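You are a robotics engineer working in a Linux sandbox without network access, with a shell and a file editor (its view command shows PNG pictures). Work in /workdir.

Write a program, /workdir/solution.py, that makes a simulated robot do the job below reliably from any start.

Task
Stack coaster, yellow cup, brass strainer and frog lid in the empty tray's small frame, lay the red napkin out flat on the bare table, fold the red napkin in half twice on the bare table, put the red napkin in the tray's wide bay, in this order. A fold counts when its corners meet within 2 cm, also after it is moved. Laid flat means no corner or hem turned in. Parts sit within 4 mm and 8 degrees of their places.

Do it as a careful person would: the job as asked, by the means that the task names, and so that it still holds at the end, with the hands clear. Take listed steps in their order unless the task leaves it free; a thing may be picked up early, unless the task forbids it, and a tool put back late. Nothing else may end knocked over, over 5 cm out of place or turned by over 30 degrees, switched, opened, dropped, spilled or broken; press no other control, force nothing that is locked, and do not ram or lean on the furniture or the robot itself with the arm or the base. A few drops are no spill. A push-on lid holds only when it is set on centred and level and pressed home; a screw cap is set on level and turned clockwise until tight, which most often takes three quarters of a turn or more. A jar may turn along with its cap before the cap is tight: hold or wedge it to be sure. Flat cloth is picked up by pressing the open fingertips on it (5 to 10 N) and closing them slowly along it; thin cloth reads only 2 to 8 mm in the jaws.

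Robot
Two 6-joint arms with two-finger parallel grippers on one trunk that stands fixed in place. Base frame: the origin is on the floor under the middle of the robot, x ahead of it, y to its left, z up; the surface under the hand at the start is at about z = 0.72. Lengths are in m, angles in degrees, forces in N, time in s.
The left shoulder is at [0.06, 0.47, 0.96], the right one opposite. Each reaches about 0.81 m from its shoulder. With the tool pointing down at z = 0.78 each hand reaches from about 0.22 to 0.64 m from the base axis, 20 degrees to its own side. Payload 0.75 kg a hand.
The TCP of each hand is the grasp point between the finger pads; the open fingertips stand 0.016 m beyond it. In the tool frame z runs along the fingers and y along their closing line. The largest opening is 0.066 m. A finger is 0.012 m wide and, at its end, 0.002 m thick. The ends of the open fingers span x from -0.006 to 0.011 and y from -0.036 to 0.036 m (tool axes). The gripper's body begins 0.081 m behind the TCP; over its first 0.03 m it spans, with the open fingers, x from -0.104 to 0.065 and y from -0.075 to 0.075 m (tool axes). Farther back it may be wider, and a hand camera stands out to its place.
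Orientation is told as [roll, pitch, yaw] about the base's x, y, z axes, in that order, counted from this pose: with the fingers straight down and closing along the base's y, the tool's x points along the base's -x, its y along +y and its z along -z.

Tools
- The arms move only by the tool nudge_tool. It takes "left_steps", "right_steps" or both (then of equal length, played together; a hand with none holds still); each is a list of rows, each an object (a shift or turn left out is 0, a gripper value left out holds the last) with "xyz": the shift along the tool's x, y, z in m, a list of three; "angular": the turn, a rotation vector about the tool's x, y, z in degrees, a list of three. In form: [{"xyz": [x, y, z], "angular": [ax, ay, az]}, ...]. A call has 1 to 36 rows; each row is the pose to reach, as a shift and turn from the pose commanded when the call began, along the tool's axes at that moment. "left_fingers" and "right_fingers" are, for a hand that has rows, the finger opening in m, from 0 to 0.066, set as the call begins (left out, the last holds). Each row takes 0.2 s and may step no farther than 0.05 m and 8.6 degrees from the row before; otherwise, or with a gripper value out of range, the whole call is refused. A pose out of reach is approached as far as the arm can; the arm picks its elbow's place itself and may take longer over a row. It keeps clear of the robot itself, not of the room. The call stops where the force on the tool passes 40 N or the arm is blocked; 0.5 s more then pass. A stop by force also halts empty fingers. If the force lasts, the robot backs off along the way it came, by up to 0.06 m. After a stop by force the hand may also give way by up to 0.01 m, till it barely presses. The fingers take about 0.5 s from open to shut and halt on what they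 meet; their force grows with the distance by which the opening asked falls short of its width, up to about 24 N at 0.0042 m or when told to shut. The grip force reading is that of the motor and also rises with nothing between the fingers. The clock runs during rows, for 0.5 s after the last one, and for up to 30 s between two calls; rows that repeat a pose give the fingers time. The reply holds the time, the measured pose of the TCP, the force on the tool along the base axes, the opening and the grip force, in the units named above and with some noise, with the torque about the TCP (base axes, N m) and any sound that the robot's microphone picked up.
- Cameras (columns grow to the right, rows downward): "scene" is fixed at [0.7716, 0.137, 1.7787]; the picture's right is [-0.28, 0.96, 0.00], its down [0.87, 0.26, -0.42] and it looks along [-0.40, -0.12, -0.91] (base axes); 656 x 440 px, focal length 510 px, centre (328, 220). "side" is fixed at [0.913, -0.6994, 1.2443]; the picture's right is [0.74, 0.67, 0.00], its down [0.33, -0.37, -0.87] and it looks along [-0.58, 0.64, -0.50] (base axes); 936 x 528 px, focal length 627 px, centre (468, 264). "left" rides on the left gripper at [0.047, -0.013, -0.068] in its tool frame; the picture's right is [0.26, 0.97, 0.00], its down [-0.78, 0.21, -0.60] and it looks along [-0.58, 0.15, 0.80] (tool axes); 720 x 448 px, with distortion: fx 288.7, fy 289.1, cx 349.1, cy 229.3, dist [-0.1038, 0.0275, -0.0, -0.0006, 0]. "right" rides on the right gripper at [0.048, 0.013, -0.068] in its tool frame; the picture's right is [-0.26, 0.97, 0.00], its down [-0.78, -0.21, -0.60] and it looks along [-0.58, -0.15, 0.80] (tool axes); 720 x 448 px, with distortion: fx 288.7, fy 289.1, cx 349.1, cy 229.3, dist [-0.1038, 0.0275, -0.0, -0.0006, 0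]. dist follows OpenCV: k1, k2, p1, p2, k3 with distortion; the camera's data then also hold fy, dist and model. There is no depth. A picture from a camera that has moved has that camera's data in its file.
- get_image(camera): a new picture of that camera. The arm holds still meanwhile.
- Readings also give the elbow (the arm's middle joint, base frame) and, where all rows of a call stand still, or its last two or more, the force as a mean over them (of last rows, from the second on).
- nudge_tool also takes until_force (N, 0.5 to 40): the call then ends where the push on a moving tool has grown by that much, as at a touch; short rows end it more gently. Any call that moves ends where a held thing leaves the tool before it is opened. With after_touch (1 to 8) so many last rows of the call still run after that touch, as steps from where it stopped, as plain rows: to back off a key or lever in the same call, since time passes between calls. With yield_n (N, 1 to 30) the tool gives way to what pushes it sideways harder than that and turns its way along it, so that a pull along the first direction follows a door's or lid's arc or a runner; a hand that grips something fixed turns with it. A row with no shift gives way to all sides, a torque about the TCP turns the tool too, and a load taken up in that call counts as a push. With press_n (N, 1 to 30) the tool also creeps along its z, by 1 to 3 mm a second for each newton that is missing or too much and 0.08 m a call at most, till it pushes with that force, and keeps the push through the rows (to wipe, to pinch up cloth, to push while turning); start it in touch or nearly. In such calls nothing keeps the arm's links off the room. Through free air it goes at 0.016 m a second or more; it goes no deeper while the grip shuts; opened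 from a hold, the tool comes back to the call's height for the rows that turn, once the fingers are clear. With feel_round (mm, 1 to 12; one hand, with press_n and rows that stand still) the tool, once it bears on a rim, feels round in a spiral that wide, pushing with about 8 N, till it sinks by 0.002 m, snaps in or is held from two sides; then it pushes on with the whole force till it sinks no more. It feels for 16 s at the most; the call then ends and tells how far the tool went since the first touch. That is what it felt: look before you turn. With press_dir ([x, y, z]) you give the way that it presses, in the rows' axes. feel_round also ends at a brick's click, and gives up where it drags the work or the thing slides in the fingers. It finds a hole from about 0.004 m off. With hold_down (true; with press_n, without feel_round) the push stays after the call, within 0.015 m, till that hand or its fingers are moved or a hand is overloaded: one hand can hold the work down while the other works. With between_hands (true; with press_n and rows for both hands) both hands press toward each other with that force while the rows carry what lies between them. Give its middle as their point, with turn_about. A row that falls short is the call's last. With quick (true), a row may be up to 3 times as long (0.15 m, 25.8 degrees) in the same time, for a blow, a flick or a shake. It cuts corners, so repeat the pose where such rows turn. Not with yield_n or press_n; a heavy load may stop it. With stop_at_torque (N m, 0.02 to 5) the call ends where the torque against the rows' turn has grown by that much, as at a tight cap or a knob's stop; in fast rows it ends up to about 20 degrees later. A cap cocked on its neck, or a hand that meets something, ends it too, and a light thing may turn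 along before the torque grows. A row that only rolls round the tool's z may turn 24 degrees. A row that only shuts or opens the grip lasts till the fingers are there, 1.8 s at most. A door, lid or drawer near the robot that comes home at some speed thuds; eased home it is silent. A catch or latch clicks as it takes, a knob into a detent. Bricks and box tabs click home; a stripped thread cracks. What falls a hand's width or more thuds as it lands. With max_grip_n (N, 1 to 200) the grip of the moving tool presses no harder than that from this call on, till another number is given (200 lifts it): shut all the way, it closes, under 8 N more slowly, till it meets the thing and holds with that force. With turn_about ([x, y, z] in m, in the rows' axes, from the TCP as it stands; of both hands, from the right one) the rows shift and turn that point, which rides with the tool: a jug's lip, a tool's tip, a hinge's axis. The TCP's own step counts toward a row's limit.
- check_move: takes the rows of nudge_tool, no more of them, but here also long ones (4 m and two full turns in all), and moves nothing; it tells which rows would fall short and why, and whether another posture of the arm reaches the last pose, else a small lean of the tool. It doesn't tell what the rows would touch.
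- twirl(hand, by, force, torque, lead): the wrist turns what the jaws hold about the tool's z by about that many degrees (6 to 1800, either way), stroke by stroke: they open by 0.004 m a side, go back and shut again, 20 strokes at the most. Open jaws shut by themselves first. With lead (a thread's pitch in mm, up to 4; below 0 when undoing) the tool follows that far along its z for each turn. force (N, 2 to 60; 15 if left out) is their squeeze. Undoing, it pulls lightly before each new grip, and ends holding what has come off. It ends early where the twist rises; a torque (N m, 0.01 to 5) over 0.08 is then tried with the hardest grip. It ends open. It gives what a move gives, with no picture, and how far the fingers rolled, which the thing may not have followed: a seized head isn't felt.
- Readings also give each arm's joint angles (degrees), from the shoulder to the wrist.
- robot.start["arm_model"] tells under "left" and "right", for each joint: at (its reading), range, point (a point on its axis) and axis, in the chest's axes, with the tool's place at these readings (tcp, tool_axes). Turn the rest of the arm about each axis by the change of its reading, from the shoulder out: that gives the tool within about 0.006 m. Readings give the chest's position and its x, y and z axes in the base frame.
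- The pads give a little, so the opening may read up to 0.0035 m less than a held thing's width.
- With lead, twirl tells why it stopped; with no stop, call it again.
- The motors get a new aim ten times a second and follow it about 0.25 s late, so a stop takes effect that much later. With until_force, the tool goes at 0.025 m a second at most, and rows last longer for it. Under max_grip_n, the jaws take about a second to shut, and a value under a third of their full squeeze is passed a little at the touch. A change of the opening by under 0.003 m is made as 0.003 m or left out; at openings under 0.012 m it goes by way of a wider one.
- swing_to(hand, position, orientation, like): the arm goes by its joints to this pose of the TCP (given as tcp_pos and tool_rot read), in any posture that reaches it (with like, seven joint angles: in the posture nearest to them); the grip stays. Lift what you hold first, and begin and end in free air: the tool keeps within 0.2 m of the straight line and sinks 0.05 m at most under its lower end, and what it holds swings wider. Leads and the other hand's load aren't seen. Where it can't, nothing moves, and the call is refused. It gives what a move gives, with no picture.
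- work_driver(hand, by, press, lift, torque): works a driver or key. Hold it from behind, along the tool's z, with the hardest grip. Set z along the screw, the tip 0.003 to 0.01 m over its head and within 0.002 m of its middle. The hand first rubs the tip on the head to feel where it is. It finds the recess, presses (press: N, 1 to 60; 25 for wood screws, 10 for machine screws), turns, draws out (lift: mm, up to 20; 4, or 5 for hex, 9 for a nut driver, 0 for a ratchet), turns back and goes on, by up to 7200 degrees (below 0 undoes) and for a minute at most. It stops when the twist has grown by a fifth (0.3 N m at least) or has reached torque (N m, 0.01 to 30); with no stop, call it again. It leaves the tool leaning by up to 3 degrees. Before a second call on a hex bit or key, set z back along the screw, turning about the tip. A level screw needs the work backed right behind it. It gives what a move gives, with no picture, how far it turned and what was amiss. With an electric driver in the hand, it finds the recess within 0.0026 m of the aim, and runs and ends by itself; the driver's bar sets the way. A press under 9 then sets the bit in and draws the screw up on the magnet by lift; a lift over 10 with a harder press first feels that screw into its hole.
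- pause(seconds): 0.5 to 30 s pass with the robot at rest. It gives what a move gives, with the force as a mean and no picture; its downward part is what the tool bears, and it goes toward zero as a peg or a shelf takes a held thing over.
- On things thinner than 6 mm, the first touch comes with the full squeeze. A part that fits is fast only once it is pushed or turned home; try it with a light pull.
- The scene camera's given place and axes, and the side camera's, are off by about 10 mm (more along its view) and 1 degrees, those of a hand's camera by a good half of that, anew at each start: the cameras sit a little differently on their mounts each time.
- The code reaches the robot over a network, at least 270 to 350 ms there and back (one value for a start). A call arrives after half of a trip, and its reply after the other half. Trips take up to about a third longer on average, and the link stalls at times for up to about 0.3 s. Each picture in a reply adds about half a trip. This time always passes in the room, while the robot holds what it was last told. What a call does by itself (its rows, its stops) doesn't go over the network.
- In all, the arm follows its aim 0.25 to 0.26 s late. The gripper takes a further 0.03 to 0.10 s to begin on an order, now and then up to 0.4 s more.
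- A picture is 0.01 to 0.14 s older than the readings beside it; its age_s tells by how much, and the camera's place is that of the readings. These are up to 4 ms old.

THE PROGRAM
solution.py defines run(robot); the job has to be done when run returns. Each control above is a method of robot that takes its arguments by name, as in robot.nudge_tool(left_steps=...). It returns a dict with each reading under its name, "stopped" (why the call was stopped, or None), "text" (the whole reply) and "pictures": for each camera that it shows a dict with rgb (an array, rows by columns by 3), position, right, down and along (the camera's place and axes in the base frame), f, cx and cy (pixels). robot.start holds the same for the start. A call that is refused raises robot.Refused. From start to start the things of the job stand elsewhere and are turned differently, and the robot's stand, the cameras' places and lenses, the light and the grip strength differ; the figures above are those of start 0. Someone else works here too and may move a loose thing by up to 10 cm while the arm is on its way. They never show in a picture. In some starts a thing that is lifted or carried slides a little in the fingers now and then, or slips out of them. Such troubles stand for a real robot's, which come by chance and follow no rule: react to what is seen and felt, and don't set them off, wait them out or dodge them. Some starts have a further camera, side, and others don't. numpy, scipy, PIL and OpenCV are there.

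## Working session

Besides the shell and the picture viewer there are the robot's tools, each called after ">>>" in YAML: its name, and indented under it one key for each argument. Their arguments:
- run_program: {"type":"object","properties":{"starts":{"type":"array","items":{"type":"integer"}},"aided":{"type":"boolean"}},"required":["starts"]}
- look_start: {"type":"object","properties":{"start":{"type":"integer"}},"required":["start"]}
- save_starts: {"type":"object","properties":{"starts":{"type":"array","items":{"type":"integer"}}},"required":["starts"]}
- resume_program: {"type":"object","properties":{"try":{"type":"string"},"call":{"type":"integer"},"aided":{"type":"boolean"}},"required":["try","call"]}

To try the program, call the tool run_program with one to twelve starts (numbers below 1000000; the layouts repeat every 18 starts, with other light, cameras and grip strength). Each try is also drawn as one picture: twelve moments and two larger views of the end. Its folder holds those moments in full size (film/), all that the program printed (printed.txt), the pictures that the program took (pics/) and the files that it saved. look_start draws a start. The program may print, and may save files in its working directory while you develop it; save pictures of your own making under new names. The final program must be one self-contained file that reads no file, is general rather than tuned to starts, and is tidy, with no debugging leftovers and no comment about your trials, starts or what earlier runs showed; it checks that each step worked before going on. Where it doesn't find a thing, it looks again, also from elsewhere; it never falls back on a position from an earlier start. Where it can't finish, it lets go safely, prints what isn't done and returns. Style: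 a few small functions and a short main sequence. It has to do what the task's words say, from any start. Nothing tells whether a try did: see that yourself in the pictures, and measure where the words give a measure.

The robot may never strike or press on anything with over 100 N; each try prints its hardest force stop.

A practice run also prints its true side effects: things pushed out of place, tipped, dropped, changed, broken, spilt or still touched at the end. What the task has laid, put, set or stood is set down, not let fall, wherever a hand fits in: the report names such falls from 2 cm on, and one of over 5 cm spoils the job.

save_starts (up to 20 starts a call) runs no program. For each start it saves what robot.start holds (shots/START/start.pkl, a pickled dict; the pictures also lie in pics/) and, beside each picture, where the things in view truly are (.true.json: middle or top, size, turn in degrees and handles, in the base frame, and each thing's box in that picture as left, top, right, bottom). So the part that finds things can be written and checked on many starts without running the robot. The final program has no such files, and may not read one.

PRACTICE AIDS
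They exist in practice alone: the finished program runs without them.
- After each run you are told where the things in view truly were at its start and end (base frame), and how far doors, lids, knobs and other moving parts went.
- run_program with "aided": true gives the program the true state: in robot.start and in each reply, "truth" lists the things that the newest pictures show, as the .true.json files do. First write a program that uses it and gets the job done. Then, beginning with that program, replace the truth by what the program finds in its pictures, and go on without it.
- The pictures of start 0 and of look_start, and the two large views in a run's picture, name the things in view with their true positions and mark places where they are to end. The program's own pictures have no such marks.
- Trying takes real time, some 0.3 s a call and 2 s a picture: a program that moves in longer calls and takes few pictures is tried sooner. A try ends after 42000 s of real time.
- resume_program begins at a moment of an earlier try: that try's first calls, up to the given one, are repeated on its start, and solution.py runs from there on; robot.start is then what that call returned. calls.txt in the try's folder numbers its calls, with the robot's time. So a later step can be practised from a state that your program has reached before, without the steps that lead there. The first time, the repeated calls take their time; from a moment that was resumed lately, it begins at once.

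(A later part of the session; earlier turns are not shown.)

View /workdir/tmp/v.png

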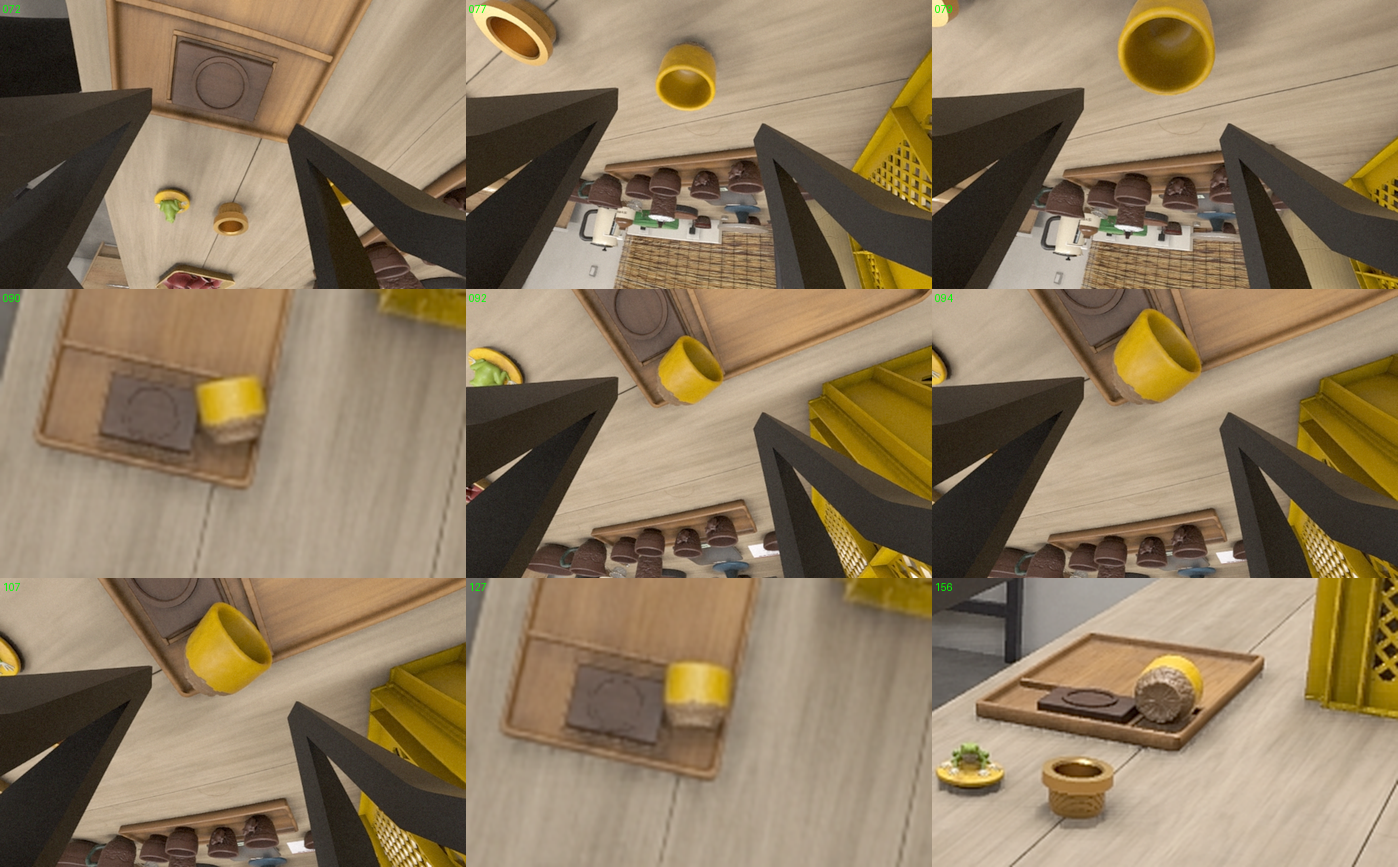

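```bash
cd /workdir; cat tmp/ov.py tmp/p3.py; python3 tmp/ov.py 214 '132 134 144 146 147 148 149 151 153 155' '2 3' 270
```

```text
import sys,glob,re,json,cv2
import numpy as np
# ov.py RUN 'starts' 'overview indices' [size] [event]: rectified scene pictures at log events (x up, y left)
run,starts,which=sys.argv[1:4]; S=int(sys.argv[4]) if len(sys.argv)>4 else 180; ev=sys.argv[5] if len(sys.argv)>5 else 'overview'; rows=[]
for s in starts.split():
    d=f'runs/{run}_start{s}'; L=open(d+'/dev.txt').read().split('\n'); F=sorted([f for f in glob.glob(d+'/pics/*.png') if '/000_' not in f],key=lambda f:int(f.split('/')[-1].split('_')[0]))
    pl=[i for i,l in enumerate(L) if re.match(r'#\d+ pic',l)]; F=F[-len(pl):]; C=[(i,f) for i,f in zip(pl,F) if 'scene' in f]
    E=[i for i,l in enumerate(L) if re.match(r'RES +'+ev,l)]; row=[]
    for w in map(int,which.split()):
        if w>=len(E) or -w>len(E): row.append(np.zeros((S,S,3),np.uint8)); continue
        f=C[sum(i<E[w] for i,_ in C)-1][1]; im=cv2.imread(f); c=json.load(open(f[:-4]+'.json'))
        def rect(m,r,n):
            x,y=np.meshgrid(np.linspace(r,-r,n)+m[0],np.linspace(r,-r,n)+m[1],indexing='ij'); p=np.dstack([x,y,0*x+.723])-c['position']; z=p@c['along']
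            return cv2.remap(im,(c['cx']+c['f']*(p@c['right'])/z).astype('f'),(c['cy']+c['f']*(p@c['down'])/z).astype('f'),cv2.INTER_CUBIC),x,y
        t,x,y=rect([.43,-.05],.4,200); t=t.astype(float)+3; red=(np.log(t[...,2]/t[...,1])-np.log(t[...,1]/t[...,0])>.5).astype('uint8'); n,lab,st,_=cv2.connectedComponentsWithStats(red); k=lab==1+np.argmax(st[1:,4])
        t=rect([(x[k].max()+x[k].min())/2,(y[k].max()+y[k].min())/2],.19,S)[0]; t=(np.clip(t/max(np.percentile(t,99),1),0,1)**.9*255).astype('uint8'); cv2.putText(t,f'{s}:'+f.split('/')[-1][:3],(2,11),0,.38,(255,0,0)); row.append(t)
    rows.append(np.hstack(row))
if len(which.split())<3:
    k=1500//rows[0].shape[1]; rows+=[0*rows[0]]*(-len(rows)%k); rows=[np.hstack(rows[i:i+k]) for i in range(0,len(rows),k)]
cv2.imwrite('tmp/v.png',np.vstack(rows))
from p1 import *
run='/workdir/runs/'+sys.argv[1]; st,out=outlines(run); rig=rigof(st,int(run.split('start')[1]))
for f,d,c in out:
    o=mk(d); C=o.corners()
    if o.area>.055: print(f.split('/')[-1],lies_flat(rig.room,o),round(o.area,4),norm(C-np.roll(C,1,0)),norm(C-np.roll(C,2,0))[:2],rig.room.bare(C,0),round(heading(C[2:].sum(0)-C[:2].sum(0))),[(t:=o.tip_near(p,.008,span=16,widest=150)) and int(t.angle) for p in C],round(C[:,0].min()-rig.room.edge,3))
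```

View /workdir/tmp/v.png

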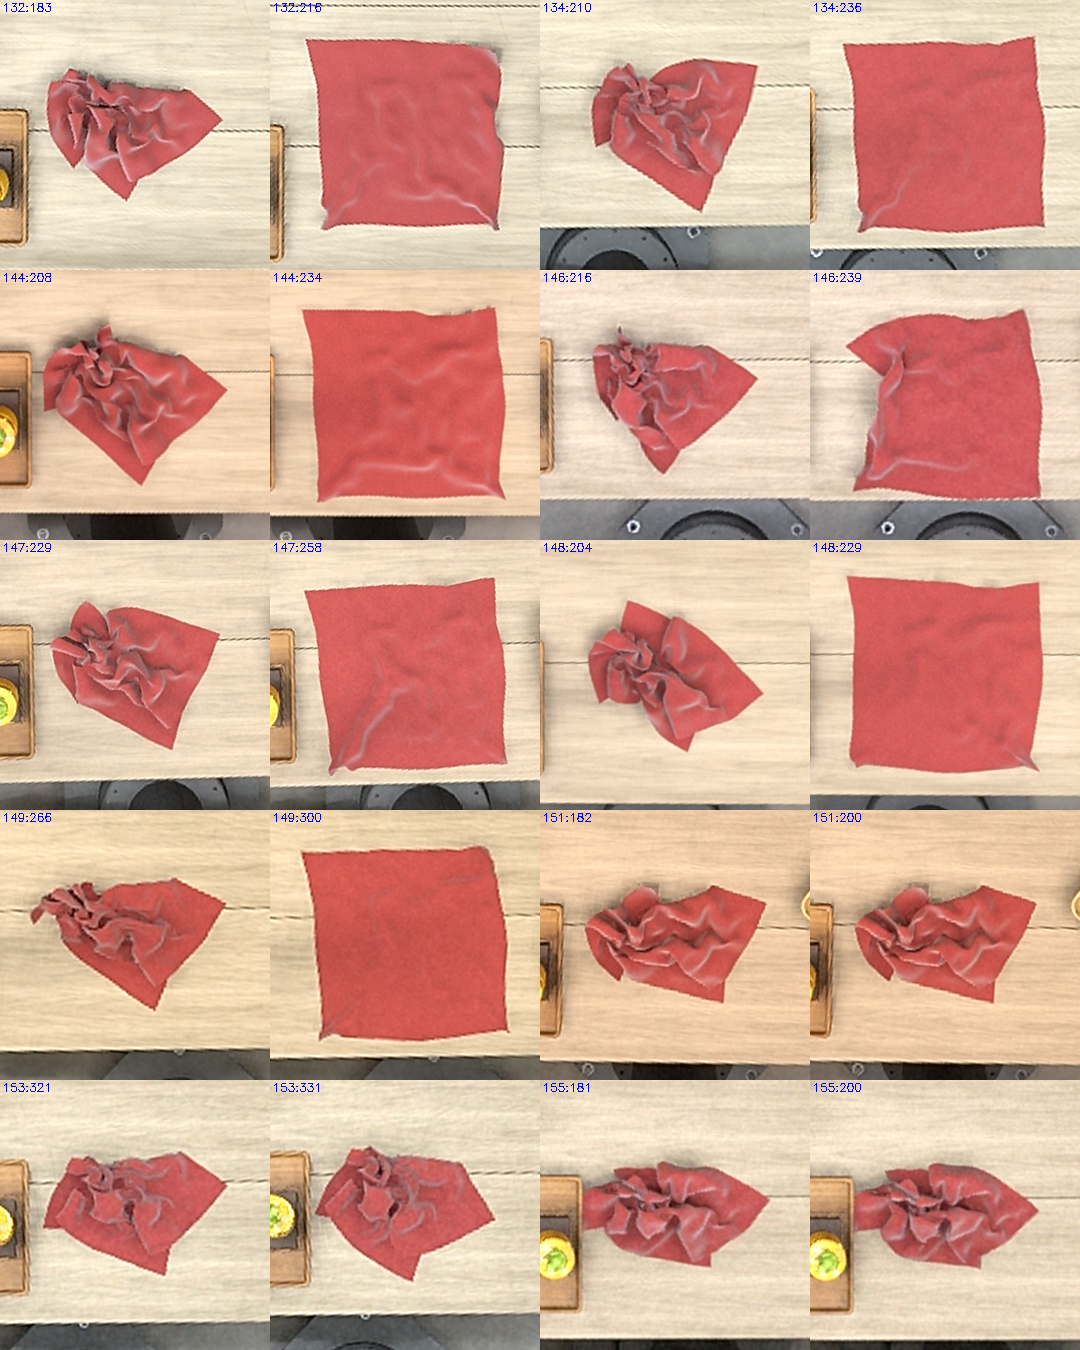

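```bash
cd /workdir; grep ^RES runs/214_start155/dev.txt | cut -c5-200 | sed -n 4,40p; grep -n -i -E "stop" runs/214_start155/dev.txt | cut -c1-220 | head; grep ^RES runs/214_start151/dev.txt | cut -c5-200 | sed -n 6,16p;  grep ^RES runs/214_start153/dev.txt | cut -c5-200 | sed -n 6,16p; cd tmp; for s in 132 134 144 146 147 148 149 151 153; do python3 p3.py 214_start$s | head -1; done
```

```text
 overview 0.0195 [152, 159] -20 0.81 [129, 141, 139, 131] (0.31, 0.766)
 overview 0.0191 [151, 156] -20 0.81 [126, 137, 136, 133] (0.31, 0.766)
heap [[114, 173, 13], [61, -7, 1], [156, -90, 1], [201, 131, 8]] (0.37, 0.773)
 overview 0.0245 [136, 254] -11 0.71 [52, 180, 125, 250] (0.37, 0.773)
 hem [(1, 5), (2, 4)] [[114, 172], [61, -8], [156, -91], [201, 130]]
 close [('l', 1, [-3, 2, 2], 39), ('r', 2, [-3, -2, 2], 97)]
 sweep False [('l', 0.0019, 'hd30 t10>30', [3, -4, 1], [[14, -3, -2]]), ('r', 0.0, 'hd-257 t30>103', [3, 5, -2], [[11, 22, -3]])]
 overview 0.0242 [135, 254] -8 0.7 [49, 180, 114, 248] (0.37, 0.77)
 hem [(0, 11), (2, 7)] [[114, 172], [61, -6], [142, -88], [201, 129]]
 tow [433, 250] [-35, -20] [[360, 264], [350, 80], [439, 8], [475, 238]]
 overview 0.026 [166, 231] -16 0.68 [117, 174, 115, 221] (0.39, 0.771)
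 hem [(0, 88), (2, 5)] [[70, 159], [60, -25], [149, -97], [185, 133]]
 close [('l', 1, [-11, 92, 2], 1), ('r', 2, [-2, -1, 2], 92)]
 sweep True [('l', 0.0029, 'hd-7 t10>-7', [3, 1, 1], []), ('r', 0.0018, 'hd-263 t25>97', [-1, 3, -1], [[9, -2, -14]])]
 spread [ 89. 206. 248. 259.] [255. 295.] [3, -13, 26, 1] (0.57, 0.767) 0.09692744630360757 [0.0029, 0.0018]
 overview 0.0417 [244, 249] 35 0.69 [155, 184, 253, 211] (0.59, 0.769)
 hem [(1, 20), (2, 8)] [[28, 152], [-52, 86], [-16, -104], [228, -11]]
 tow [262, 168] [35, 20] [[352, 269], [266, 222], [274, 0], [518, 94]]
 overview 0.0401 [239, 254] 29 0.66 [98, 216, 254, 234] (0.57, 0.764)
 hem [(0, 3), (2, 7)] [[62, 164], [-24, 117], [-16, -105], [228, -11]]
 close [('l', 0, [-1, -1, 1], -63), ('r', 2, [-1, 2, -7], 43)]
 sweep True [('l', 0.0024, 'hd-66 t20>114', [0, -5, 0], [[-5, 2, -24]]), ('r', 0.0018, 'hd48 t10>48', [-6, 7, -1], [[1, -1, -14]])]
 spread [104. 219. 229. 197.] [241.  93.] [32, 1, 24, 1] (0.34, 0.761) 0.121 [0.0022, 0.0016]
 curled False
 overview 0.0235 [175, 252] 0 0.53 [92, 247, 89, 206] (0.35, 0.759)
 hem [(0, 28), (2, 92)] [[12, 127], [101, 73], [-4, -124], [179, 22]]
 close [('l', 0, [-12, -15, -21], -3), ('r', 2, [91, 34, -8], 133)]
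 sweep True [('l', 0.0029, 'hd-34 t5>-34', [8, -4, 2], [[17, 18, -12]]), ('r', 0.0067, 'hd-228 t20>132', [4, 8, 0], [])]
 spread [ 97. 223. 151. 217.] [251. 137.] [9, 6, 8, 2] (0.26, 0.771) 0.11257792086064676 [0.0027, 0.0024]
 overview 0.0195 [141, 246] -5 0.56 [102, 243, 150, 139] (0.28, 0.772)
 hem [(0, 24), (2, 13)] [[1, 137], [80, 83], [-41, -99], [103, -53]]
 tow [269, 22] [35, -20] [[275, 212], [375, 174], [284, -18], [430, 47]]
lay_out Trouble the napkin does not lie flat
Trouble the napkin does not lie flat
395:#187 t=372.8 rt=573 2 {'press_n': 6, 'press_dir': [0.4268326985308839, -0.0006193431840834722, 0.9043303953085193], 'right_fingers': 0.0} r:[0.437, 0.0277, 0.7416][-1.3, -26.6, 98.0] F[8.1, 8.8, -1.4] w0.0243 stopped
heap [[87, 84, 12], [55, -67, 1], [200, -126, 1], [225, 39, 24]] (0.41, 0.759)
 overview 0.0282 [162, 245] -12 0.71 [109, 196, 155, 192] (0.41, 0.759)
 hem [(1, 3), (2, 2)] [[87, 84], [55, -67], [200, -126], [225, 39]]
 close [('l', 1, [-2, 2, 2], 37), ('r', 2, [0, -3, 2], 115)]
 sweep False [('l', 0.0, 'hd50 t20>-130', [-4, 0, 11], [[12, -2, 16]]), ('r', 0.0, 'hd-243 t10>117', [0, -5, 11], [[7, -4, 10]])]
 overview 0.0282 [162, 245] -12 0.71 [109, 196, 155, 192] (0.41, 0.759)
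 hem [(1, 3), (2, 2)] [[87, 84], [55, -67], [200, -126], [225, 39]]
 close [('l', 1, [-1, 1, 2], 38), ('r', 2, [0, -3, 2], 115)]
 sweep True [('l', 0.0026, 'hd10 t20>10', [2, -6, 3], [[19, -6, 0]]), ('r', 0.0015, 'hd-243 t10>117', [3, 2, -1], [[3, -1, -10]])]
 spread [237. 249. 265. 255.] [370. 340.] [12, 18, 21, 6] (0.86, 0.747) 0.121 [0.002, 0.0014]
 curled False
heap [[97, 168, 4], [29, -5, 1], [155, -94, 1], [174, 135, 1]] (0.39, 0.758)
 overview 0.0269 [173, 218] -25 0.71 [102, 181, 154, 218] (0.39, 0.758)
 hem [(1, 3), (2, 3)] [[97, 167], [29, -6], [155, -95], [174, 134]]
 tow [350, -94] [-20, 35] [[395, 72], [298, -65], [385, -183], [465, 27]]
 overview 0.0276 [186, 213] -43 0.7 [114, 162, 146, 203] (0.4, 0.758)
 hem [(1, 3), (2, 3)] [[105, 180], [8, 43], [95, -75], [175, 135]]
 close [('l', 1, [-1, 1, 2], 23), ('r', 2, [-3, -1, 2], 73)]
 sweep True [('l', 0.0018, 'hd9 t25>9', [-1, 0, -2], [[16, -6, -8]]), ('r', 0.0018, 'hd75 t10>75', [-1, 3, -2], [[12, -3, -11]])]
 spread [266. 256. 256. 274.] [384. 359.] [5, 18, 17, 3] (0.85, 0.744) 0.121 [0.0018, 0.0018]
 curled False
 overview 0.0664 [269, 273] 3 0.91 [264, 258, 252, 268] (0.9, 0.741)
216_scene.png False 0.0657 [0.266 0.241 0.247 0.257] [0.341 0.373] True 4 [60, 84, 141, 84] 0.082
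236_scene.png True 0.0694 [0.264 0.257 0.265 0.266] [0.366 0.378] True 4 [52, 96, 95, 89] 0.021
234_scene.png True 0.0683 [0.269 0.259 0.263 0.27 ] [0.366 0.383] True 3 [75, 59, 96, 82] 0.02
239_scene.png False 0.0601 [0.206 0.259 0.262 0.253] [0.346 0.344] True 4 [75, 102, 99, 85] 0.004
258_scene.png True 0.0681 [0.263 0.252 0.265 0.27 ] [0.364 0.378] True 5 [47, 95, 95, 80] 0.016
229_scene.png True 0.0688 [0.264 0.252 0.259 0.268] [0.364 0.374] True 0 [109, 50, 89, 89] 0.038
300_scene.png False 0.0696 [0.257 0.261 0.255 0.257] [0.351 0.378] True 6 [66, 104, 129, 88] 0.027
227_scene.png False 0.0674 [0.237 0.261 0.265 0.253] [0.346 0.371] True 9 [111, 83, 104, 89] 0.013
355_scene.png True 0.0664 [0.264 0.258 0.252 0.268] [0.359 0.377] True 5 [83, 77, 95, 89] 0.018
```

```bash
cd /workdir; n=$(grep -n 'RES  sweep False' runs/214_start151/dev.txt | head -1 | cut -d: -f1); sed -n "$((n-28)),$((n))p" runs/214_start151/dev.txt | sed -E "s/'press_dir': \[[^]]*\],? ?//" | cut -c1-230; n=$(grep -n 'RES  sweep False' runs/214_start155/dev.txt | head -1 | cut -d: -f1); sed -n "$((n-9)),$((n))p" runs/214_start155/dev.txt | sed -E "s/'press_dir': \[[^]]*\],? ?//" | cut -c1-230
```

```text
#147 t=295.9 rt=403 27 {'right_fingers': 0.066} r:[0.1542, -0.2223, 0.993][-1.6, -0.8, 69.1] F[2.3, 5.7, 0.6] w0.066  
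#148 t=297.0 rt=404 1 {'right_fingers': 0.066} r:[0.1539, -0.2232, 0.9929][-1.6, -0.7, 69.1] F[3.1, 6.7, 1.0] w0.066  ['left_mean force: [0.53, -0.93, -0.43]', 'right_mean force: [2.38, 6.79, 0.91]']
   miss r [-0.3 -2.   6.1]
#149 pic {'camera': 'side'}
RES heap [[87, 84, 12], [55, -67, 1], [200, -126, 1], [225, 39, 24]] (0.41, 0.759)
#150 pic {'camera': 'scene'}
RES  overview 0.0282 [162, 245] -12 0.71 [109, 196, 155, 192] (0.41, 0.759)
RES  hem [(1, 3), (2, 2)] [[87, 84], [55, -67], [200, -126], [225, 39]]
   ease 0.1 ['hd50 t7>-77', 'hd-244 t4>-56']
#151 t=305.8 rt=412 27 {'left_fingers': 0.05, 'right_fingers': 0.05} l:[0.2984, 0.019, 0.8717][1.5, 3.0, 21.5] F[-4.8, 8.2, 1.2] w0.05 r:[0.403, -0.1387, 0.8687][2.7, 2.1, 102.1] F[-7.7, -7.9, 0.3] w0.0502  
#152 t=308.4 rt=414 9 {'left_fingers': 0.05, 'right_fingers': 0.05} l:[0.3444, -0.0464, 0.8128][-1.5, 4.1, 51.9] F[0.4, -2.9, 3.4] w0.05 r:[0.4835, -0.1067, 0.8099][0.4, 4.8, 114.3] F[-8.1, -7.0, 1.5] w0.0502  
   miss l [-0.5  0.3 -2.9]
   miss r [-2.   0.6 -6. ]
#153 pic {'camera': 'left'}
#154 pic {'camera': 'right'}
RES  close [('l', 1, [-2, 2, 2], 37), ('r', 2, [0, -3, 2], 115)]
   ease 0.1 ['hd50 t16>-114', 'hd-244 t17>131']
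#155 t=311.4 rt=417 5 {'max_grip_n': 200, 'left_fingers': 0.05, 'right_fingers': 0.05} l:[0.3602, -0.03, 0.7664][-0.8, 15.5, 51.8] F[1.1, -2.3, 1.6] w0.05 r:[0.4826, -0.1054, 0.7637][6.1, -15.2, 113.8] F[-6.8, -4.9, 2.2] w0.0502  
   miss l [ 1.7  1.  -0.8]
   miss r [ 1.2 -1.9 -1.8]
#156 t=312.8 rt=418 2 {} l:[0.3547, -0.0297, 0.7496][1.8, 16.9, 51.8] F[11.2, -14.3, -6.0] w0.05 r:[0.482, -0.1076, 0.7587][4.8, -13.5, 114.3] F[-12.1, -8.6, 2.5] w0.0502 stopped in row 2 (left hand): the arm was blocked (arm near
   miss l [-4.8  1.6 -2.3]
   miss r [ 1.4 -4.5  9.1]
#157 t=314.2 rt=420 3 {'press_n': 6, } l:[0.3553, -0.0305, 0.7481][1.2, 16.9, 51.8] F[2.6, -4.2, -1.9] w0.05  ['left_mean force: [8.01, -11.18, -4.08]', 'right_mean force: [-11.87, -8.72, 2.44]']
#158 t=315.7 rt=422 2 {'press_n': 6, 'left_fingers': 0.0} l:[0.3551, -0.031, 0.7483][1.2, 17.0, 51.7] F[-3.4, 4.8, 1.3] w0.0  ['left_mean force: [-2.19, 2.46, -0.11]', 'right_mean force: [-10.99, -7.72, 2.29]']
#159 t=317.1 rt=422 3 {'press_n': 6, } r:[0.481, -0.1081, 0.7501][5.2, -13.5, 114.3] F[-12.2, -8.7, 4.0] w0.0502  ['left_mean force: [-3.23, 4.44, 1.56]', 'right_mean force: [-10.07, -7.32, 2.86]']
#160 t=318.6 rt=423 2 {'press_n': 6, 'right_fingers': 0.0} r:[0.481, -0.1081, 0.7467][5.3, -13.5, 114.2] F[-10.1, -8.7, 3.0] w0.0  ['left_mean force: [-3.0, 4.34, 1.27]', 'right_mean force: [-10.65, -7.99, 3.13]']
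#161 pic {'camera': 'side'}
RES  sweep False [('l', 0.0, 'hd50 t20>-130', [-4, 0, 11], [[12, -2, 16]]), ('r', 0.0, 'hd-243 t10>117', [0, -5, 11], [[7, -4, 10]])]
   miss r [-1.3 -0.7 -2.8]
#157 t=311.3 rt=458 4 {} l:[0.3676, 0.111, 0.7391][3.2, -9.6, 22.3] F[-6.6, 8.3, 6.9] w0.0493 r:[0.4446, 0.0305, 0.7466][-2.6, -31.1, 103.9] F[-9.8, -9.8, 3.8] w0.0498  
   miss l [ 0.8 -0.2  1.2]
   miss r [2.3 1.6 3.4]
#158 t=312.7 rt=461 3 {'press_n': 6, } l:[0.3678, 0.1107, 0.739][3.1, -9.6, 22.3] F[-6.8, 9.4, 10.6] w0.0488  ['left_mean force: [-6.73, 8.37, 9.4]', 'right_mean force: [-9.3, -9.03, 3.66]']
#159 t=315.2 rt=468 2 {'press_n': 6, 'left_fingers': 0.0} l:[0.37, 0.1077, 0.7388][2.6, -9.7, 22.4] F[-5.7, 5.9, 9.4] w0.0019  ['left_mean force: [-4.48, 5.78, 9.67]', 'right_mean force: [-7.8, -7.66, 3.58]']
#160 t=316.6 rt=472 3 {'press_n': 6, } r:[0.4471, 0.0323, 0.7435][-2.9, -31.5, 103.7] F[-8.2, -9.6, 8.3] w0.0499  ['left_mean force: [-4.45, 5.15, 8.55]', 'right_mean force: [-9.18, -9.5, 6.3]']
#161 t=318.1 rt=477 2 {'press_n': 6, 'right_fingers': 0.0} r:[0.4455, 0.0336, 0.7415][-2.9, -31.6, 104.0] F[-10.1, -10.0, 9.2] w0.0  ['left_mean force: [-4.02, 5.46, 8.55]', 'right_mean force: [-7.96, -7.45, 7.11]']
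#162 pic {'camera': 'side'}
RES  sweep False [('l', 0.0019, 'hd30 t10>30', [3, -4, 1], [[14, -3, -2]]), ('r', 0.0, 'hd-257 t30>103', [3, 5, -2], [[11, 22, -3]])]
```

```bash
cd /workdir; grep -h "^#156 " runs/214_start151/dev.txt | cut -c150-600; grep -h "stopped" runs/21[34]_*/dev.txt | sed -E "s/'press_dir': \[[^]]*\],? ?//" | cut -c1-330 | head -20
```

```text
1, -8.6, 2.5] w0.0502 stopped in row 2 (left hand): the arm was blocked (arm near the other arm); the commanded pose is now the measured one ['stopped in row 2 (left hand): the arm was blocked (arm near the other arm); the commanded pose is now the measured one']
#40 t=87.9 rt=107 27 {} l:[0.5966, 0.2798, 0.8406][0.3, 12.5, -113.2] F[-2.4, 0.7, -1.0] w0.0 stopped in row 6 (left hand): the held thing left the tool; the commanded pose is now the measured one ['stopped in row 6 (left hand): the held thing left the tool; the commanded pose is now the measured one']
#222 t=438.2 rt=585 2 {} l:[0.4354, 0.0692, 0.7675][-3.0, -16.0, -141.2] F[-6.0, 5.5, 0.0] w0.0499 r:[0.2985, 0.0939, 0.767][1.2, 16.5, -66.6] F[-4.4, -9.7, -0.7] w0.05 stopped in row 2 (left hand): the arm was blocked (arm near the other arm); the commanded pose is now the measured one ['stopped in row 2 (left hand): the arm wa
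#310 t=624.3 rt=995 2 {'press_n': 6, 'right_fingers': 0.0} r:[0.2995, -0.1304, 0.7387][0.5, -12.0, 68.9] F[2.2, -0.3, 2.0] w0.0222 stopped in row 1 (right hand): the force on the tool passed its limit at 42 N (the readings are from after the stop); the commanded pose is now the measured one ['stopped in row 1 (right hand): the f
#36 t=83.2 rt=95 12 {} l:[0.4472, 0.2278, 0.7833][-3.3, -6.2, 14.6] F[1.7, -1.4, -0.1] w0.0 stopped in row 9 (left hand): the held thing left the tool; the commanded pose is now the measured one ['stopped in row 9 (left hand): the held thing left the tool; the commanded pose is now the measured one']
#37 t=84.5 rt=101 25 {} l:[0.4386, 0.3371, 0.7783][-1.7, 4.7, -23.9] F[-2.1, 0.5, 0.2] w0.0062 stopped in row 18 (left hand): the held thing left the tool; the commanded pose is now the measured one ['stopped in row 18 (left hand): the held thing left the tool; the commanded pose is now the measured one']
#50 t=109.1 rt=122 9 {} l:[0.426, 0.3372, 0.779][-1.9, -4.9, -18.0] F[-1.2, 0.1, -0.6] w0.0 stopped in row 5 (left hand): the held thing left the tool; the commanded pose is now the measured one ['stopped in row 5 (left hand): the held thing left the tool; the commanded pose is now the measured one']
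#108 t=212.6 rt=218 3 {} l:[0.3292, 0.0235, 0.7675][-1.0, -2.9, -56.6] F[-0.9, -0.2, 0.5] w0.0 stopped in row 3 (left hand): the held thing left the tool; the commanded pose is now the measured one ['stopped in row 3 (left hand): the held thing left the tool; the commanded pose is now the measured one']
#168 t=328.2 rt=429 9 {} l:[0.3708, 0.008, 0.7419][1.5, -8.4, 11.3] F[2.5, -4.2, 0.2] w0.0493 r:[0.4742, -0.097, 0.7493][0.3, -8.4, 103.7] F[1.8, 1.1, -0.7] w0.0498 stopped in row 2 (left hand): the arm was blocked (hand on the other arm); the commanded pose is now the measured one ['stopped in row 2 (left hand): the arm was blo
#209 t=415.9 rt=671 1 {} l:[0.417, 0.0992, 0.7497][-2.6, -11.6, -135.9] F[3.7, -2.4, 0.1] w0.0501 r:[0.2832, 0.1002, 0.7486][0.0, 19.0, -68.6] F[2.7, 5.2, 0.3] w0.0504 stopped in row 1 (left hand): the arm was blocked (hand on the other arm); the commanded pose is now the measured one ['right hand out of reach, approached as far
#414 t=831.7 rt=1279 3 {'press_n': 5, 'right_fingers': 0.026} r:[0.2949, -0.1082, 0.7417][-7.6, -11.7, 97.0] F[1.3, 1.7, 0.8] w0.0243 stopped in row 3 (right hand): the held thing left the tool; the commanded pose is now the measured one ['left_mean force: [-1.66, 1.58, 1.68]', 'right_mean force: [-3.21, -4.08, 9.28]', 'stopped 
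#447 t=889.8 rt=1405 3 {'press_n': 5, 'right_fingers': 0.026} r:[0.28, -0.0968, 0.7413][-6.9, -11.2, 98.8] F[1.7, 1.9, 4.7] w0.0251 stopped in row 2 (right hand): the held thing left the tool; the commanded pose is now the measured one ['left_mean force: [-0.36, 1.22, 1.18]', 'right_mean force: [-2.85, -2.37, 7.36]', 'stopped in
#107 t=215.3 rt=223 1 {} l:[0.4884, 0.3274, 0.8179][0.0, -3.4, -17.8] F[-2.0, 1.7, 0.2] w0.0 stopped in row 1 (left hand): the held thing left the tool; the commanded pose is now the measured one ['stopped in row 1 (left hand): the held thing left the tool; the commanded pose is now the measured one']
#68 t=140.4 rt=155 11 {} l:[0.4246, 0.1247, 0.8242][-6.3, -26.4, -60.5] F[3.8, -1.7, 0.1] w0.004 stopped in row 10 (left hand): the held thing left the tool; the commanded pose is now the measured one ['stopped in row 10 (left hand): the held thing left the tool; the commanded pose is now the measured one']
#102 t=198.6 rt=203 3 {} l:[0.4507, 0.1491, 0.8063][-5.6, -2.9, -33.2] F[2.4, 1.4, 8.3] w0.0097 stopped in row 3 (left hand): the held thing left the tool; the commanded pose is now the measured one ['stopped in row 3 (left hand): the held thing left the tool; the commanded pose is now the measured one']
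#36 t=81.6 rt=95 27 {} l:[0.5936, 0.2863, 0.8423][-0.4, 12.5, -112.9] F[5.4, -2.7, 0.8] w0.0143 stopped in row 6 (left hand): the held thing left the tool; the commanded pose is now the measured one ['stopped in row 6 (left hand): the held thing left the tool; the commanded pose is now the measured one']
#125 t=244.3 rt=247 17 {} l:[0.3751, 0.1155, 0.777][-3.8, -6.7, -23.6] F[3.7, -3.4, -0.7] w0.0032 stopped in row 9 (left hand): the held thing left the tool; the commanded pose is now the measured one ['stopped in row 9 (left hand): the held thing left the tool; the commanded pose is now the measured one']
#156 t=312.8 rt=418 2 {} l:[0.3547, -0.0297, 0.7496][1.8, 16.9, 51.8] F[11.2, -14.3, -6.0] w0.05 r:[0.482, -0.1076, 0.7587][4.8, -13.5, 114.3] F[-12.1, -8.6, 2.5] w0.0502 stopped in row 2 (left hand): the arm was blocked (arm near the other arm); the commanded pose is now the measured one ['stopped in row 2 (left hand): the arm 
#187 t=372.8 rt=573 2 {'press_n': 6, 'right_fingers': 0.0} r:[0.437, 0.0277, 0.7416][-1.3, -26.6, 98.0] F[8.1, 8.8, -1.4] w0.0243 stopped in row 1 (right hand): the force on the tool passed its limit at 48 N (the readings are from after the stop); the commanded pose is now the measured one ['stopped in row 1 (right hand): the fo
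```

```bash
cd /workdir/tmp; cat ed.py; grep -n "stance" ../src/*.py ../dev/log3.py ../dev/pt.py | cut -c1-120; grep -n "find_parts\|first_look" ../src/*.py ../dev/hooks.py ../dev/pt.py | cut -c1-140; cat ../build.sh; cat ../dev/hooks.py | head -70; cat ../dev/pt.py | cut -c1-200 | head -20
```

```text
def rep(f,*pairs):
    f='/workdir/'+(f if '/' in f else 'src/'+f+'.py'); s=open(f).read()
    for a,b in zip(pairs[::2],pairs[1::2]):
        assert s.count(a)==1,(f,s.count(a),a)
        s=s.replace(a,b)
    open(f,'w').write(s)
def fn(f,name,new):
    """replaces a top-level function"""
    import re
    f='/workdir/'+(f if '/' in f else 'src/'+f+'.py'); s=open(f).read(); m=re.search(rf'^def {name}\(.*?(?=\n\n\n|\n*\Z)',s,re.S|re.M); assert m,name
    open(f,'w').write(s[:m.start()]+new.strip('\n')+s[m.end():] if new else s[:m.start()]+s[m.end():].lstrip('\n'))
../src/a_base.py:52:    """A hand pose at a distance from the target, which then shows clear of the fingers in its camer
../src/c_vision.py:26:        if isinstance(mount, Arm):
../src/c_vision.py:44:            hand = self.mount.true_pose(self.joints, error) if isinstance(self.mount, Arm) else np
../src/c_vision.py:53:        near = norm(point - self.pose[:3, 3]) < within or isinstance(self.mount, Stand)
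../src/c_vision.py:59:        if isinstance(self.mount, Arm):
../src/c_vision.py:111:# A finger's outline: distance from its tip, extent along the tool's x, thickness.
../src/e_stack.py:157:        for distance in np.arange(.025, .23, .025):
../src/e_stack.py:158:            goal = shifted(part.pose, toward(way) * distance)
../src/e_stack.py:161:                options.append((cost + plan_grip(rig, part, goal, seat(part))[0] + 200 * distance,
../src/f_cloth.py:6:HOLD = 0.121                 # half the distance between two hands that hold a hem by its corners
../src/f_cloth.py:18:        red = ndimage.binary_opening(seen & (tints[..., 0] - tints[..., 1] > (.2 if isinstance(view
../src/f_cloth.py:29:        self.inner = points[::4, ::4][ndimage.distance_transform_edt(inside)[::4, ::4] * cell > .02
../src/f_cloth.py:85:def stance(rig, arm, tip, inward, width=0.05, bite=0.023):
../src/f_cloth.py:128:    found = close_ups(rig, {arm: (tip, heading(stance(rig, arm, tip, inward)[1](tip)[:3, 1]) - 90)
../src/f_cloth.py:132:    plans = {arm: stance(rig, arm, found[arm][0], corners[arm][1], bite=P.get('b' + arm.side[0], .
../src/g_lay.py:63:    return rig.room.bare([tip], margin) and stance(rig, arm, tip, inward)[0] < cost
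../src/h_fold.py:11:# Stations of the draw: distance from its end, height, and tilt of the hands.
../src/d_survey.py:48:def find_parts(view, parts, low, high):
../src/d_survey.py:61:def first_look(rig):
../src/d_survey.py:70:        found = find_parts(view, PARTS, [TRAY.place[0] - .14, DISH.place[1] + .13], TRAY.place + [.35, .02, 0])
../src/d_survey.py:139:        views = [first_look(rig)]
../src/e_stack.py:52:        if find_parts(view, [part], DISH.place - [.25, .1, 0], TRAY.place + [.38, .2, 0]):
#!/bin/sh
# usage: build.sh [dev main]; without argument: the final program
cd /workdir
if [ -n "$1" ]; then cat src/*.py dev/hooks.py "$@" > solution.py; else cat src/*.py > solution.py; fi
python3 -m py_compile solution.py && wc -l solution.py
cat src/*.py | grep -oE "^(def|class) \w+|^[A-Za-z_]+ =" | sort | uniq -d | sed "s/^/DUPLICATE /"
# ---- dev hooks
import sys, re, pickle, os, time, builtins, traceback
np.set_printoptions(precision=4,suppress=True,linewidth=200)
T0=time.time(); LOGF=open('dev.txt','w')
def log(*a):
    print(*a,file=LOGF); LOGF.flush()
class Spy:
    def __init__(s,robot):
        s.r=robot; s.start=robot.start; s.Refused=robot.Refused; s.n=0; s.T={}; s.last=robot.start; s.see(robot.start); s.pics=[]
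    def see(s,r):
        for t in r.get('truth',[]) or []: s.T[t['name']]=t
    def nudge_tool(s,**k):
        s.n+=1; r=s.r.nudge_tool(**k); s.see(r); s.last=r
        hs=[h for h in ('left','right') if h+'_steps' in k]
        log(f"#{s.n} t={r['t']} rt={time.time()-T0:.0f}",len(k[hs[0]+'_steps']),{a:b for a,b in k.items() if 'steps' not in a},*[f"{h[0]}:{r[h+'_tcp_pos']}{r[h+'_tool_rot']} F{r[h+'_force']} w{r[h+'_grip_width']}" for h in hs],r['stopped'] or '',[l for l in r['text'].split('\n') if not re.match(r't:|(left|right)_(tcp_pos|tool_rot|force|torque|grip_width|grip_force|joint angles|elbow):|chest |stops so|\w+ joints allow',l)] or '')
        return r
    def get_image(s,**k):
        s.n+=1; r=s.r.get_image(**k); s.see(r); log(f'#{s.n} pic',k)
        s.pics.append((s.n,k['camera'],{a:b for a,b in s.last.items() if a not in('pictures','arm_model')},{a:b for a,b in r['pictures'][k['camera']].items() if a!='rgb'},r.get('truth')))
        return r
    def __getattr__(s,a):
        def f(**k):
            s.n+=1; r=getattr(s.r,a)(**k); log(f'#{s.n}',a,r['text'][:300] if a=='check_move' else ''); return r
        return f
def load_cal(rig,run):
    for arm in rig.arms:
        p=pickle.load(open(f'/workdir/{run}/p2_{arm.side}.pkl','rb'))[0]
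        arm.error=np.r_[p[:6],p[18:21],p[6:12]]
        arm.error[4]+=p[16]*0.0
def nap(R,*cams):
    for c in cams or ['scene']: R.get_image(camera=c)
    t=R.T['red napkin']; log('NAP',t['own_corners'],t['lies_open'],t['top_z']); return np.array(t['own_corners'])
JL=[]
_move=Rig.move
def _spy_move(self,*st,**k):
    pre={a:(a.joints.copy(),a.play.copy()) for a in st[0]}; ok=_move(self,*st,**k)
    for a,g in st[-1].items():
        log('   miss',a.side[0],((a.tip-g[:3,3])*1000).round(1))
    return ok
Rig.move=_spy_move
def devrig(robot,run='runs/003_start0',start=0):
    R=Spy(robot)
    if 'arm_model' not in R.start:
        log('no arm model'); R.start=dict(R.start); R.start['arm_model']=pickle.load(open(f'/workdir/shots/{start}/start.pkl','rb'))['arm_model']
    rig=Rig(R)
    if run: load_cal(rig,run)
    import glob,json
    T={t['name']:t for f in glob.glob(f'/workdir/shots/{start}/pics/*.true.json') for t in json.load(open(f))['things']}
    t=np.array(T['guest tray']['centre']); d=T['bamboo dish']; room=rig.room
    room.put('tray',t,[.095,.14,.008]); room.put('stack',[t[0],t[1]-.0915,.775],[.026,.026,.055])
    room.put('dish',d['centre'],[.086,.086,.011],d['yaw']); room.put('crate',[t[0]+.115+.2,t[1]+.04+.2,.875],[.2,.2,.155])
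    return R,rig
def diag(c,i):
    d=unit(unit((c[i-1]-c[i])*[1,1,0])+unit((c[(i+1)%4]-c[i])*[1,1,0])); return d
def sides(c): return (norm((c-np.roll(c,-1,0))[:,:2])*1000).round(), (norm((c-np.roll(c,2,0))[:2,:2])*1000).round()
def hview(R,arm): return View(R.get_image(camera=arm.side)['pictures'][arm.side],arm)
def redpts(v,h=.002):
    t=v.tints-v.mount.wood; m=((t[...,0]-t[...,1]>.3)&(v.rgb[...,0]>50)&(t[...,1]<.05)).astype(np.uint8); m=cv2.morphologyEx(m,cv2.MORPH_OPEN,np.ones((3,3)))
    cs=cv2.findContours(m,cv2.RETR_EXTERNAL,cv2.CHAIN_APPROX_NONE)[0]
    return v.ground(max(cs,key=cv2.contourArea)[:,0],h)
def popq():
    L=open('/workdir/dev/q.txt').read().strip().split('\n'); open('/workdir/dev/q.txt','w').write('\n'.join(L[1:])+'\n'); log('RES Q',L[0]); return eval(L[0])
EDGE=.011; FLOOR={'left':.0005,'right':.005}
def cpose(p,yaw,lean):
    g=hand_pose(np.zeros(3),yaw,lean); return shifted(g,np.array(p)-apply(g,[EDGE,0,0]))
def spose(a,corner,yaw,lean,bite,z=0):
    for le in np.arange(lean,61,2.):
        inn=min(.017,.003/np.tan(np.radians(max(le,1))))
        g=cpose(at_height(np.array([corner[0],corner[1],0])+toward(yaw)*(bite-inn),FLOOR[a.side]+z),yaw,le)
        if norm(apply(g,[0,0,-.216])-a.shoulder)<.572: return g
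def pointing(tip,h,slope,roll): return hand_pose(tip,h,90-slope)@frame(turn(UP*np.radians(roll)))
def shovel(low,h,slope,roll,w=OPEN):
    return pointing(np.array(low)+(toward(h)*np.sin(np.radians(slope))+UP*np.cos(np.radians(slope)))*(w/2+.002),h,slope,roll)
def lowtip(a): return min([apply(a.pose,[0,s*(a.width/2+.002),0]) for s in (1,-1)],key=lambda q:q[2])
def inhand(a,p): return mm((p-a.tip)@a.pose[:3,:3])
def jj(a): return np.degrees(a.joints[3:]).round().astype(int).tolist()
def scoop(R,rig,a,edge,h,slope,roll,Q,idx):
    """edge: point on the hem where the finger goes in"""
    F=lambda d,z,w=OPEN:{a:shovel(edge+toward(h)*d+UP*z,h,slope,roll,w)}; back=Q.get('back',.012); c0=tc(False); z=Q.get('zc',-.002)
    rel=lambda:((lowtip(a)-edge)@level([0,0,0],h)[:3,:3]*1000).round(1).tolist(); L=[]
    rig.move(F(-back,.03),speed=.06); rig.move(F(-back,.012),speed=.04); rig.move(F(-back,z),speed=.02,free=False); L.append(rel())
    for d in Q.get('ds',(.008,.024)):
        rig.move(F(d,z),speed=Q.get('speed',.03),free=False); R.get_image(camera=a.side); L.append((rel(),mm((tc(False)-c0)[idx])))
    rig.stay([a],grip=0,max_grip_n=200); c=tc(); log('RES scoop',a.side[0],*L); log('RES   w',a.width,'tip',loc(a.tip-edge,h),'moved',mm((c-c0)[idx]),'in',[inhand(a,p) for p in c[idx]],jj(a))
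```

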